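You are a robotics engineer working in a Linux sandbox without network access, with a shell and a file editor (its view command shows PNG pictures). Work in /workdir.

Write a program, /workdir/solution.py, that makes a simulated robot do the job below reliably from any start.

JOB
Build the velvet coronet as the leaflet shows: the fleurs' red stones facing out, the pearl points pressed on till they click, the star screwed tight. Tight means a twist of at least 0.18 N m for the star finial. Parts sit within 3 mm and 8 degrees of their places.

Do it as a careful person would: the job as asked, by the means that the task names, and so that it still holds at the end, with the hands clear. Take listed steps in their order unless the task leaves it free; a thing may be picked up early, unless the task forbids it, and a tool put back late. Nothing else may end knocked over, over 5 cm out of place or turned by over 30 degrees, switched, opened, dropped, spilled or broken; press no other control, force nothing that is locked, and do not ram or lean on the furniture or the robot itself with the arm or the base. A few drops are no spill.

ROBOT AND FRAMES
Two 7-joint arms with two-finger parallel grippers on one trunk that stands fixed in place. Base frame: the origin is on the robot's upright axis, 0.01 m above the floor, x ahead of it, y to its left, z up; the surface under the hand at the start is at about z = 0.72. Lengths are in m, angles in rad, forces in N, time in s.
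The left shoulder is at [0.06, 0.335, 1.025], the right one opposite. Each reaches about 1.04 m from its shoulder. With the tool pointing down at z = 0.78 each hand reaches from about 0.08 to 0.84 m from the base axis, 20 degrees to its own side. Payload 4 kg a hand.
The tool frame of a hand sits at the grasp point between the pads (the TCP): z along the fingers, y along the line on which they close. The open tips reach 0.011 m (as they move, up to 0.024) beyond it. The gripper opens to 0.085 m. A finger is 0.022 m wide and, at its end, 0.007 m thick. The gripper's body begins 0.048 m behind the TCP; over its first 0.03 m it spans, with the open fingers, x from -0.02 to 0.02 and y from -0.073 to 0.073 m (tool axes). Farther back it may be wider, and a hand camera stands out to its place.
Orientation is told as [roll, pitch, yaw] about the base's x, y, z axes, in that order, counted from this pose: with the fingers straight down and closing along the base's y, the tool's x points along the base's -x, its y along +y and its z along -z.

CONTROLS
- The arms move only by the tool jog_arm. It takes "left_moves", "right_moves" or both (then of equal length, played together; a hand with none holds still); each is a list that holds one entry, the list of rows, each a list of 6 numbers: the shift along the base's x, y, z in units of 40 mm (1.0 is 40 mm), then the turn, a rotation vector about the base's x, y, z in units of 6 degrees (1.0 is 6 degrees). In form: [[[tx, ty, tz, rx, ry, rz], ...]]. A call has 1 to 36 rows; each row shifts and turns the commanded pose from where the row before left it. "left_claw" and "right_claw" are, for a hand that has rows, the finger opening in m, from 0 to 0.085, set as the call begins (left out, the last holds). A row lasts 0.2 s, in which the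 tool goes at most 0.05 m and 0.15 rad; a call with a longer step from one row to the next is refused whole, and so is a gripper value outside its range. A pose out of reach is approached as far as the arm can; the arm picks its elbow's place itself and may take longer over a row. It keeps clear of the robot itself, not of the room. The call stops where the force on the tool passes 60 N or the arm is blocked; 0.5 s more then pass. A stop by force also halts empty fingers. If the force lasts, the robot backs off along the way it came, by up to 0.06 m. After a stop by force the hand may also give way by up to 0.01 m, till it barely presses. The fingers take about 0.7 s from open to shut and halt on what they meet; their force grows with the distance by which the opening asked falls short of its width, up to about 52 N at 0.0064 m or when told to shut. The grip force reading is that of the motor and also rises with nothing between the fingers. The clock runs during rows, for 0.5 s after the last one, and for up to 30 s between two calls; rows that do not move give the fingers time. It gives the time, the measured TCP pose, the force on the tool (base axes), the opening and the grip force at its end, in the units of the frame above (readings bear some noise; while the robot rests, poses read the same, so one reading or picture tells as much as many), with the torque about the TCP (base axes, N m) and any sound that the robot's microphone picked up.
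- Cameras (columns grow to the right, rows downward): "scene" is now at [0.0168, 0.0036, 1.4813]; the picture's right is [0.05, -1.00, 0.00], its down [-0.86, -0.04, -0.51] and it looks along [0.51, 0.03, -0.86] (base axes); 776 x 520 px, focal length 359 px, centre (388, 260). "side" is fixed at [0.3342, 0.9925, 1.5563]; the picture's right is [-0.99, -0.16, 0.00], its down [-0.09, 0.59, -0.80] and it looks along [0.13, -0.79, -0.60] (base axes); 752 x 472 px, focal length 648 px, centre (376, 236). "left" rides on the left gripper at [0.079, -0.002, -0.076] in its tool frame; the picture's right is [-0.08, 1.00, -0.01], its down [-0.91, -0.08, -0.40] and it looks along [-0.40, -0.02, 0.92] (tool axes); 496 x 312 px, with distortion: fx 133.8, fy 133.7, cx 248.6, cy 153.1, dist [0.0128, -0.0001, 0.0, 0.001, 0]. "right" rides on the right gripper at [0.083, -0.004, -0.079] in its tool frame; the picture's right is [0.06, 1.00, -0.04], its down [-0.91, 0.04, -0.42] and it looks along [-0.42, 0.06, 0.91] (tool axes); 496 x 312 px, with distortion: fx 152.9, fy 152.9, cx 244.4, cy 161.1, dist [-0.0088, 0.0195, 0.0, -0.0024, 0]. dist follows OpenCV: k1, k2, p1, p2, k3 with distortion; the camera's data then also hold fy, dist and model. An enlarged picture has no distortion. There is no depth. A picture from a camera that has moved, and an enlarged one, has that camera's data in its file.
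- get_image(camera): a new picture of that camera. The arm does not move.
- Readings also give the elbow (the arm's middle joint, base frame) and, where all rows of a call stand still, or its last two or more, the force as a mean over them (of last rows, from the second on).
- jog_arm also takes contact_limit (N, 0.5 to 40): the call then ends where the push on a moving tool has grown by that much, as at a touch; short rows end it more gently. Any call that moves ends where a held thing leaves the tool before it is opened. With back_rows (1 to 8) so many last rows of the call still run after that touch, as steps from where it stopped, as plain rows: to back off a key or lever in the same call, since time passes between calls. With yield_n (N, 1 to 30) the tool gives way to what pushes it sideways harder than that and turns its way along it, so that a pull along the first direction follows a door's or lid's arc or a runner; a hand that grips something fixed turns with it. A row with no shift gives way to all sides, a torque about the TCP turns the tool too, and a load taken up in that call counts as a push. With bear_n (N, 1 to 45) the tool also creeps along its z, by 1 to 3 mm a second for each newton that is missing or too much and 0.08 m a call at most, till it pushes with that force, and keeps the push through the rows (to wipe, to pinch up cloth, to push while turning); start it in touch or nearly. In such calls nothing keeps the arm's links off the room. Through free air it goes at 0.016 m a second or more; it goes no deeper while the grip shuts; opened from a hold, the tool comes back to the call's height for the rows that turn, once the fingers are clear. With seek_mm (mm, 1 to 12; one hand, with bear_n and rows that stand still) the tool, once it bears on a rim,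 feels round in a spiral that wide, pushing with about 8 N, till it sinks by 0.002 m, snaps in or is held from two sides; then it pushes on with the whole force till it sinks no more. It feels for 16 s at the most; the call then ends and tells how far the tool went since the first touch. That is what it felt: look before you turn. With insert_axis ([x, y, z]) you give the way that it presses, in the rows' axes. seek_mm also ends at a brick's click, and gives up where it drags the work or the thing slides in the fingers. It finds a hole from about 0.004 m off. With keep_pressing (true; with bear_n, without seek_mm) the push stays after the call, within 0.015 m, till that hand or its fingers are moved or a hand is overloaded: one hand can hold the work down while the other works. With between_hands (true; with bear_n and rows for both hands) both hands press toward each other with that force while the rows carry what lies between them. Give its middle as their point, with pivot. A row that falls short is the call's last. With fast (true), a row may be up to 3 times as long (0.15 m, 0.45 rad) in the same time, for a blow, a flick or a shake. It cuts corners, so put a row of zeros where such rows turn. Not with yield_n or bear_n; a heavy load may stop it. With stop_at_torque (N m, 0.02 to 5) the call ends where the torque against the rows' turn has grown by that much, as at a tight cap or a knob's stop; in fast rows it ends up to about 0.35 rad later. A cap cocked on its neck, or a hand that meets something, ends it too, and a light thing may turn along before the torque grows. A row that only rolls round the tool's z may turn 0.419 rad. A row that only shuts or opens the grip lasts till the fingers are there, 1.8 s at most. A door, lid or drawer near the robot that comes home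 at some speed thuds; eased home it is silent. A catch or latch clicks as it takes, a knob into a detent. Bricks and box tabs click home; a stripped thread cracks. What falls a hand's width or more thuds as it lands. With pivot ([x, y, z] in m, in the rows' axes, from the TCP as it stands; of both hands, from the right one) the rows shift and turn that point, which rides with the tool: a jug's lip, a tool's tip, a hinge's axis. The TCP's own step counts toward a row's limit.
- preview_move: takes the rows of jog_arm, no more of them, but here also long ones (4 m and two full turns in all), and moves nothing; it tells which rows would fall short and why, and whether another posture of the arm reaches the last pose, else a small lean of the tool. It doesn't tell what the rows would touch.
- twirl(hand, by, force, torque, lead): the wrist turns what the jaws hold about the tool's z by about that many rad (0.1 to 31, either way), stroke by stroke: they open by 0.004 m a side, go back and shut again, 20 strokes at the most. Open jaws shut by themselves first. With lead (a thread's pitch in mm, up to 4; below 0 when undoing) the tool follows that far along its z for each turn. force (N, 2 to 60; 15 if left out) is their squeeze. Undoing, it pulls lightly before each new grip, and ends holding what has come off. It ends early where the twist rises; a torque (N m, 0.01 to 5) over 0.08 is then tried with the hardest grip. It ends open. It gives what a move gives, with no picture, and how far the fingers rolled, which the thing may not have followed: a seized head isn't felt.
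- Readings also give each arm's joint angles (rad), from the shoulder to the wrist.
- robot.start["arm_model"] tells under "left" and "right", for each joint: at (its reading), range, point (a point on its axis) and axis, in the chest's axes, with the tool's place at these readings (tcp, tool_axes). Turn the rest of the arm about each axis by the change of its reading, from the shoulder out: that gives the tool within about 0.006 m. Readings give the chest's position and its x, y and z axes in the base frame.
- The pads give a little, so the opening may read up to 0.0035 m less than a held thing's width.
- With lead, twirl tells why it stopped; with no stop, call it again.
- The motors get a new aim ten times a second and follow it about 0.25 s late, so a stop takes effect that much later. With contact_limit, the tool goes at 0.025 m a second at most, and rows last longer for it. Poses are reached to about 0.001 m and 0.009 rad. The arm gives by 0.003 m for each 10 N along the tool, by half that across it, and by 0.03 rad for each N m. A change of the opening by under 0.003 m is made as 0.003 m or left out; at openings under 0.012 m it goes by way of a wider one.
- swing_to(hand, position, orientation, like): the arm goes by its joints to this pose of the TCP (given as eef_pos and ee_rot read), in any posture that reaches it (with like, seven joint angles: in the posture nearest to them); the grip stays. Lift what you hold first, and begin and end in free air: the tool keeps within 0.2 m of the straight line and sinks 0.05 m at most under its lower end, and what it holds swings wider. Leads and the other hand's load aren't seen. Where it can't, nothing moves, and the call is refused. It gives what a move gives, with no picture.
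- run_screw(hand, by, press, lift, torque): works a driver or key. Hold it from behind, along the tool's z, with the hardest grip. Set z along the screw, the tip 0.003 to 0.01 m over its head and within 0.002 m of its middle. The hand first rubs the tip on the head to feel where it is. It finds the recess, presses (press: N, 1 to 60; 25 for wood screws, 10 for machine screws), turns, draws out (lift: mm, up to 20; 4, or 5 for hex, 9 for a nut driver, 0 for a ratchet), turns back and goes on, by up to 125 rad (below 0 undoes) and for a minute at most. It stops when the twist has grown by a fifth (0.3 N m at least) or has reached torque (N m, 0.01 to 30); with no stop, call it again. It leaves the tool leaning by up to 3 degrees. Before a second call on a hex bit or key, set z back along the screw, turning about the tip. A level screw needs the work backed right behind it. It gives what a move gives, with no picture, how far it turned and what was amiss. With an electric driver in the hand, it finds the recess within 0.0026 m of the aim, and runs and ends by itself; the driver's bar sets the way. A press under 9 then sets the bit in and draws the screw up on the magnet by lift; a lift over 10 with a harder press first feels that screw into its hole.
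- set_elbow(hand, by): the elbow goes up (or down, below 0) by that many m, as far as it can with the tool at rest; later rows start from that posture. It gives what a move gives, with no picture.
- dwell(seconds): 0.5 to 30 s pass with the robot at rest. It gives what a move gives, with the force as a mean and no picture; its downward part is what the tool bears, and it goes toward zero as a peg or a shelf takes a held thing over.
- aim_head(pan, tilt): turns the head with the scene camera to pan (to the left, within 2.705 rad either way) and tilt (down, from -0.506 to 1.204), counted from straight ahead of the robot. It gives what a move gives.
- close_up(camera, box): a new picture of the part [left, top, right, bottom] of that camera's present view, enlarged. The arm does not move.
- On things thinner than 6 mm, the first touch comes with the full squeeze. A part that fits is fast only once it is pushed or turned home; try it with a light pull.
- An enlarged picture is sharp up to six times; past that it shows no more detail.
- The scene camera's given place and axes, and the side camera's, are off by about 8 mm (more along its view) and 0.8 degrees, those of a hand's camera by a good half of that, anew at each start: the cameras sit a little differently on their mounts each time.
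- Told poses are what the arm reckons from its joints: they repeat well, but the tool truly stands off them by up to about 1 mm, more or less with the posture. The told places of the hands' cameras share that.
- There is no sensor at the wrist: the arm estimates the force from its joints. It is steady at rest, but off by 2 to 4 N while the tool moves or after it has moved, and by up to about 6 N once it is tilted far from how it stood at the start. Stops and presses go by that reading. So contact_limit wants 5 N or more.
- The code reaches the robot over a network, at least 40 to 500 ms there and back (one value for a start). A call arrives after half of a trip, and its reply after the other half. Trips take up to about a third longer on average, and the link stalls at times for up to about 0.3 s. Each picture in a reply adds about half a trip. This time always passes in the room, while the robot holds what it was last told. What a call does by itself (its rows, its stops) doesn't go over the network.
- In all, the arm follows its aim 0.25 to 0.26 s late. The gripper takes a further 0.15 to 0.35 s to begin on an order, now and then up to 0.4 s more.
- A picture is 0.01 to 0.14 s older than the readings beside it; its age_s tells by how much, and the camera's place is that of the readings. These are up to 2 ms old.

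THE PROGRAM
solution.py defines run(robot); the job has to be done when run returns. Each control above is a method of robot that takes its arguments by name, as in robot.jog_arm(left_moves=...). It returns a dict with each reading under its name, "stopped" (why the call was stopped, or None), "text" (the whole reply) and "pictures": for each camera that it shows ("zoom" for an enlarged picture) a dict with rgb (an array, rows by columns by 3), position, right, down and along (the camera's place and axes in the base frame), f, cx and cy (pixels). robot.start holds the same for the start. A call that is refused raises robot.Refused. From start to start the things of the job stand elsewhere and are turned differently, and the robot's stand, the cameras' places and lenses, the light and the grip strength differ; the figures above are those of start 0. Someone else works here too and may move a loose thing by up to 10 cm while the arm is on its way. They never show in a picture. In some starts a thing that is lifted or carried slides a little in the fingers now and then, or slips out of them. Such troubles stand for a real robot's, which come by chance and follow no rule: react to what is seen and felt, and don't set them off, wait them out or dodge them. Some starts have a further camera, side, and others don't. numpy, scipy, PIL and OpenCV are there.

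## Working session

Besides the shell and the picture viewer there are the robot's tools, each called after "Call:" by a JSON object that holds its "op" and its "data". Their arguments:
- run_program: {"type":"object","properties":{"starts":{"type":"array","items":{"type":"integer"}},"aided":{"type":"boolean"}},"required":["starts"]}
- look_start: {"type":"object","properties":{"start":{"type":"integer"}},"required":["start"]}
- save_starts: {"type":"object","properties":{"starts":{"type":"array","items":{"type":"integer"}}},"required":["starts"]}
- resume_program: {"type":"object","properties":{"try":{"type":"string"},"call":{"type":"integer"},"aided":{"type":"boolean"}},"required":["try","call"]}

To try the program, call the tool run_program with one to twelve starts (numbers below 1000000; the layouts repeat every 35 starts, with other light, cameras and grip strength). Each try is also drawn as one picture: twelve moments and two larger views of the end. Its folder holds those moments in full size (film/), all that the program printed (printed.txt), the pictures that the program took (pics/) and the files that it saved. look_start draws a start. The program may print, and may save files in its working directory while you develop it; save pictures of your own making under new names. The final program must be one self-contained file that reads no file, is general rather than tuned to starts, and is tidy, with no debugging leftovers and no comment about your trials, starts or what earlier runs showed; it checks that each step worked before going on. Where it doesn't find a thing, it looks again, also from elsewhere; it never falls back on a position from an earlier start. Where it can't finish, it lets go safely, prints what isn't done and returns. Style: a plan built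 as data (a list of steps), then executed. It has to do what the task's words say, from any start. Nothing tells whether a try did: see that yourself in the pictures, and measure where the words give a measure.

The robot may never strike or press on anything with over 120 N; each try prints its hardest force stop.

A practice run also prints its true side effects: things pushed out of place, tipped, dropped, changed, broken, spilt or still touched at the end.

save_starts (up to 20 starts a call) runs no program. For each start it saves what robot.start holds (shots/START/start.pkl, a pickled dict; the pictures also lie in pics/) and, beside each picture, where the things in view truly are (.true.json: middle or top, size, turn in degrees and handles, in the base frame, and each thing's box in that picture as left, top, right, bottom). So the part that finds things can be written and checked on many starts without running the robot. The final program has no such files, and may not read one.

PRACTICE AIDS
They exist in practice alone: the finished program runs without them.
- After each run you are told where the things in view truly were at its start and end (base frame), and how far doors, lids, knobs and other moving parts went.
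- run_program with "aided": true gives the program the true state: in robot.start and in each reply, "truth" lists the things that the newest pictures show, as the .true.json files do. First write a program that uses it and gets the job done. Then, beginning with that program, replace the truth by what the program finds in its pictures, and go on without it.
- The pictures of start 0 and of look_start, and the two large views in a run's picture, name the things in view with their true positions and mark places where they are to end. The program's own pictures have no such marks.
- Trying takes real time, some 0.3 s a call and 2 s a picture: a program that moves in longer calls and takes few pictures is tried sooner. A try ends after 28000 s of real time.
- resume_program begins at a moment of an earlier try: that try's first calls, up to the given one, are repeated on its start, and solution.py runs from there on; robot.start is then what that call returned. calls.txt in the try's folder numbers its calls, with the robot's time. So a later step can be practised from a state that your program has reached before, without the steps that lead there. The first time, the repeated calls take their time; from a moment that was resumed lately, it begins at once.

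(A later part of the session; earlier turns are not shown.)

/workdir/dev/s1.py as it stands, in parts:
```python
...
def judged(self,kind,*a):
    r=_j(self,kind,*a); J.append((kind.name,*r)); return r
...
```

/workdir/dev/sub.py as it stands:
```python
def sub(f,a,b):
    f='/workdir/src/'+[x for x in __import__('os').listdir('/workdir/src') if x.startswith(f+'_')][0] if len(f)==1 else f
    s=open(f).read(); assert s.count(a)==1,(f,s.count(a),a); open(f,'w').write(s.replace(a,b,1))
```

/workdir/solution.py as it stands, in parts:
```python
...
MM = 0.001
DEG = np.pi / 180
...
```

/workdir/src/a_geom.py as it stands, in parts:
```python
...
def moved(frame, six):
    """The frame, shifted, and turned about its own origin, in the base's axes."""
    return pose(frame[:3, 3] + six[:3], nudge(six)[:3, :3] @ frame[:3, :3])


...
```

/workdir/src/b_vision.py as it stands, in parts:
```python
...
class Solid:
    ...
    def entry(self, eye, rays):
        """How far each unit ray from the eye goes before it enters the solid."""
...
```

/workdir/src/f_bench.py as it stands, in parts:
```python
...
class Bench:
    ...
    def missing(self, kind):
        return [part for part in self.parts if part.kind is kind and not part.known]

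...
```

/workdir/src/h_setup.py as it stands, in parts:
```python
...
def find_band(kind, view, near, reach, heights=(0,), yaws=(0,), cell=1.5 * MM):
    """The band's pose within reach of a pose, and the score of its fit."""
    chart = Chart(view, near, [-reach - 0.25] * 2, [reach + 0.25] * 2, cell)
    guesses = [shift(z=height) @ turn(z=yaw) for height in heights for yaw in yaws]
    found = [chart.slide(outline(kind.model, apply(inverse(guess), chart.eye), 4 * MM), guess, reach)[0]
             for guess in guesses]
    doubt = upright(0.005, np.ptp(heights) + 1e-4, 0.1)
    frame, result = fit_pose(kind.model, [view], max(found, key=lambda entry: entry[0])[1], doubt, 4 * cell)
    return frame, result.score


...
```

View /workdir/view/a.png

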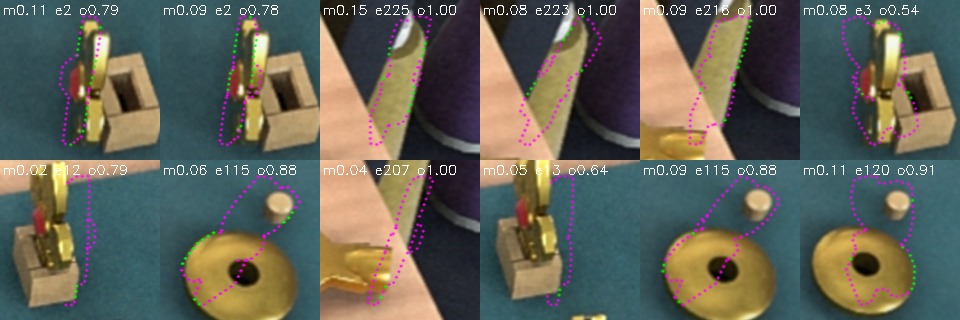

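```bash
cd /workdir/dev; python3 - <<'EOF'
from sub import sub
sub('i','''    def guesses(self''','''    def ranked(self, kind, views, guesses, doubt, count=2):
        """The merits and poses that fits from these guesses lead to; the best few are jolted and fitted again."""
        found = sorted((self.judged(kind, views, guess, doubt) for guess in guesses), key=first, reverse=True)
        jolts = [side * six for six in np.diag([2 * MM, 2 * MM, 0, 0, 0, 15 * DEG])[[0, 1, 5]] for side in (-1, 1)]
        for index in range(min(count, len(found))):
            merit = 0
            while found[index][0] > merit + 0.02:
                merit, frame = found[index]
                found[index] = max([found[index], *(self.judged(kind, views, moved(frame, jolt), doubt)
                                                    for jolt in jolts)], key=first)
        return sorted(found, key=first, reverse=True)

    def guesses(self''')
sub('i','def judged(self, kind, views, guess, doubt, reach):','def judged(self, kind, views, guess, doubt, reach=2.5 * MM):')
sub('i','''        found = [self.judged(kind, views, guess, (3 * MM, 3 * MM, MM, 0.03, 0.03, 0.2), 2.5 * MM) for guess in guesses]
        for merit, frame in sorted(found, key=lambda entry: -entry[0]):
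''','''        doubt = (3 * MM, 3 * MM, MM, 0.03, 0.03, 0.2)
        for merit, frame in self.ranked(kind, views, guesses, doubt, len(self.bench.missing(kind)) + 3):
''')
sub('i','sorted(found, key=lambda entry: -entry[0]):\n            rivals','sorted(found, key=first, reverse=True):\n            rivals')
sub('a','''def ramp(value''','''def first(entry):
    return entry[0]


def ramp(value''')
sub('i','CONVINCING = 0.2','CONVINCING = 0.17')
EOF
sed -i 's/key=lambda entry: entry\[0\]/key=first/' ../src/h_setup.py
export OMP_NUM_THREADS=1; (python3 s1.py 0 1 2 3 4 5 >/tmp/a) & (python3 s1.py 6 8 12 15 19 >/tmp/b); wait; cat /tmp/a /tmp/b | sed 's/dome.*collar/collar/'; cat xlib.py | head -60; cat x6.py
```

```text
0 (29s): fleur[0.28 0.27 0.25 0.20 /0.00] pearl [0.78 0.78 0.50 0.39!t89/69 /0.18] collar[0.58 /0.20] orb[0.30 /0.00] star[0.26 /0.53]
1 (31s): fleur[0.60 0.54 0.48 0.45 /0.10] pearl [0.82 0.71 0.60 0.44 /0.27] collar[0.71 /0.37] orb[0.45 /0.00] star[0.33 /0.28]
2 (38s): fleur[0.52 0.43 0.40 0.38 /0.11] pearl [0.83 0.66 0.52 0.45!e5!t88/115 /0.22] collar[0.56 /0.24] orb[0.51 /0.04] star[0.55!e8 /0.55]
3 (31s): fleur[0.39 0.38 0.47 0.42 /0.26] pearl [0.74 0.63 0.59 0.56 /0.22] collar[0.59 /0.29] orb[0.37 /0.00] star[0.29 /0.51]
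4 (35s): fleur[0.56 0.50 0.41 0.50 /0.08] pearl [0.81 0.62 0.61!e14!t14/88 0.53 /0.20] collar[0.71 /0.17] orb[0.51 /0.06] star[0.44 /0.30]
5 (30s): fleur[0.44 0.41 0.41 0.39 /0.00] pearl [0.76 0.63 0.55!e14!t5/88 0.54 /0.26] collar[0.62 /0.23] orb[0.35 /0.00] star[0.59 /0.53]
6 (30s): fleur[0.58 0.47 0.31 0.49 /0.18] pearl [0.62 0.56 0.55 0.53 /0.29] collar[0.59 /0.18] orb[0.53 /0.06] star[0.39!e13 /0.37]
8 (33s): fleur[0.51 0.49 0.46 0.18!e11 /0.00] pearl [0.62 0.60 0.57 0.50!e5 /0.24] collar[0.66 /0.25] orb[0.40 /0.04] star[0.39!e11 /0.17]
12 (34s): fleur[0.55 0.53 0.51 0.19!e11 /0.00] pearl [0.44 0.43 0.41 0.39 /0.33] collar[0.69 /0.33] orb[0.32 /0.05] star[0.43 /0.30]
15 (30s): fleur[0.49 0.43 0.39 0.55 /0.20] pearl [0.61 0.45!e8!t88/69 0.43 0.41 /0.22] collar[0.50 /0.29] orb[0.52 /0.04] star[0.55!e18!t7/100 /0.34]
19 (32s): fleur[0.60 0.54 0.54 0.37 /0.13] pearl [0.87 0.87 0.67 0.50 /0.26] collar[0.62 /0.31] orb[0.50 /0.05] star[0.55!e19!t7/100 /0.32]
import numpy as np, pickle, time, cv2
from scipy.spatial.transform import Rotation as Rot
np.set_printoptions(precision=4,suppress=True,linewidth=200)
DOWN=np.diag([-1.,1.,-1.])
def Rz(a): return Rot.from_rotvec([0,0,a]).as_matrix()
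def Ry(a): return Rot.from_rotvec([0,a,0]).as_matrix()
def Rx(a): return Rot.from_rotvec([a,0,0]).as_matrix()
rad=np.radians
class X:
    def __init__(s,robot):
        s.r=robot; s.last=robot.start; s.log=[]
        s.cam={}
        for h in ('left','right','scene'):
            p=robot.start['pictures'].get(h)
            if p is None:
                s.last=robot.get_image(camera=h); p=s.last['pictures'][h]
            A=np.array([p['right'],p['down'],p['along']]).T
            if h=='scene': s.cam[h]=(np.array(p['position']),A,p)
            else:
                t,R=s.pose(h); s.cam[h]=(R.T@(p['position']-t),R.T@A,p)
        s.cmd={h:s.pose(h) for h in ('left','right')}
    def pose(s,h):
        return np.array(s.last[h+'_eef_pos']),Rot.from_euler('xyz',s.last[h+'_ee_rot']).as_matrix()@DOWN
    def move(s,h,p=None,R=None,claw=None,v=0.04,w=0.14,still=0,turn=None,**kw):
        p0,R0=s.pose(h)
        p=p0 if p is None else np.array(p,float); R=R0 if R is None else R
        rv=Rot.from_matrix(R@R0.T).as_rotvec()
        n=max(1,int(np.ceil(max(np.linalg.norm(p-p0)/v,np.linalg.norm(rv)/w))))
        row=list((p-p0)/n/0.04)+list(np.degrees(rv)/n/6)
        rows=[[float(x) for x in row]]*n+[[0.]*6]*still
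        while rows:
            a={h+'_moves':[rows[:36]]}; rows=rows[36:]
            if claw is not None: a[h+'_claw']=claw
            s.last=s.r.jog_arm(**a,**kw)
            if s.last['stopped']: print('STOP',s.last['stopped']); break
        s.cmd[h]=s.pose(h) if s.last['stopped'] or 'bear_n' in kw else (p,R)
        return s.last
    def err(s,h):
        p,R=s.pose(h); return (p-s.cmd[h][0])*1000,Rot.from_matrix(R@s.cmd[h][1].T).as_rotvec()
    def campose(s,h):
        c,A,p=s.cam[h]
        if h!='scene':
            t,R=s.pose(h); c=t+R@c; A=R@A
        return c,A,p
    def zoom(s,h,P,half,tag=''):
        c,A,p=s.campose(h)
        q=A.T@(np.array(P)-c); u=p['cx']+p['f']*q[0]/q[2]; v=p['cy']+p['f']*q[1]/q[2]
        H,W=p['rgb'].shape[:2]
        hh=min(max(p['f']*half/q[2],H/12),H/2); hw=hh*W/H
        u=np.clip(u,hw,W-hw); v=np.clip(v,hh,H-hh)
        box=[int(round(x)) for x in (u-hw,v-hh,u+hw,v+hh)]
        d=dict(s.last); d.update(s.r.close_up(camera=h,box=box)); d['cam']=h; d['tag']=tag; d['box']=box
        s.log.append(d); return d['pictures']['zoom']
    def save(s): pickle.dump((dict(s.r.start),s.log),open('log.pkl','wb'))
    def look(s,h,P,R,dist,off=0.):
        """camera at dist from P, which lies off rad from tool z toward the fingers"""
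        c,A,p=s.cam[h]
        d=R@np.array([-np.sin(off),0,np.cos(off)])
        return np.array(P)-d*dist-R@c
def thing(T,n,i=0): return [t for t in T if t['name']==n][i]
def run(robot):
    h='right'
    def tr():
        T=robot.get_image(camera='scene')['truth']
        if isinstance(T,dict): T=T['things']
        return [t['yaw'] for n in('star finial','coronet band') for t in T if t['name']==n]
    def say(l,tag=''):
        print(tag,l[h+'_eef_pos'][2],round(np.degrees(l[h+'_ee_rot'][2]),2),'F',l[h+'_force'][2],'T',l[h+'_ft_torque'][2],l[h+'_opening'],(l['stopped'] or '')[:70],l.get('heard'),tr())
    say(robot.dwell(seconds=.5))
    for i in range(26):
        l=robot.jog_arm(right_moves=[[[0,0,0,0,0,-10/12]]*2],bear_n=30.); say(l,i*10+10)
```

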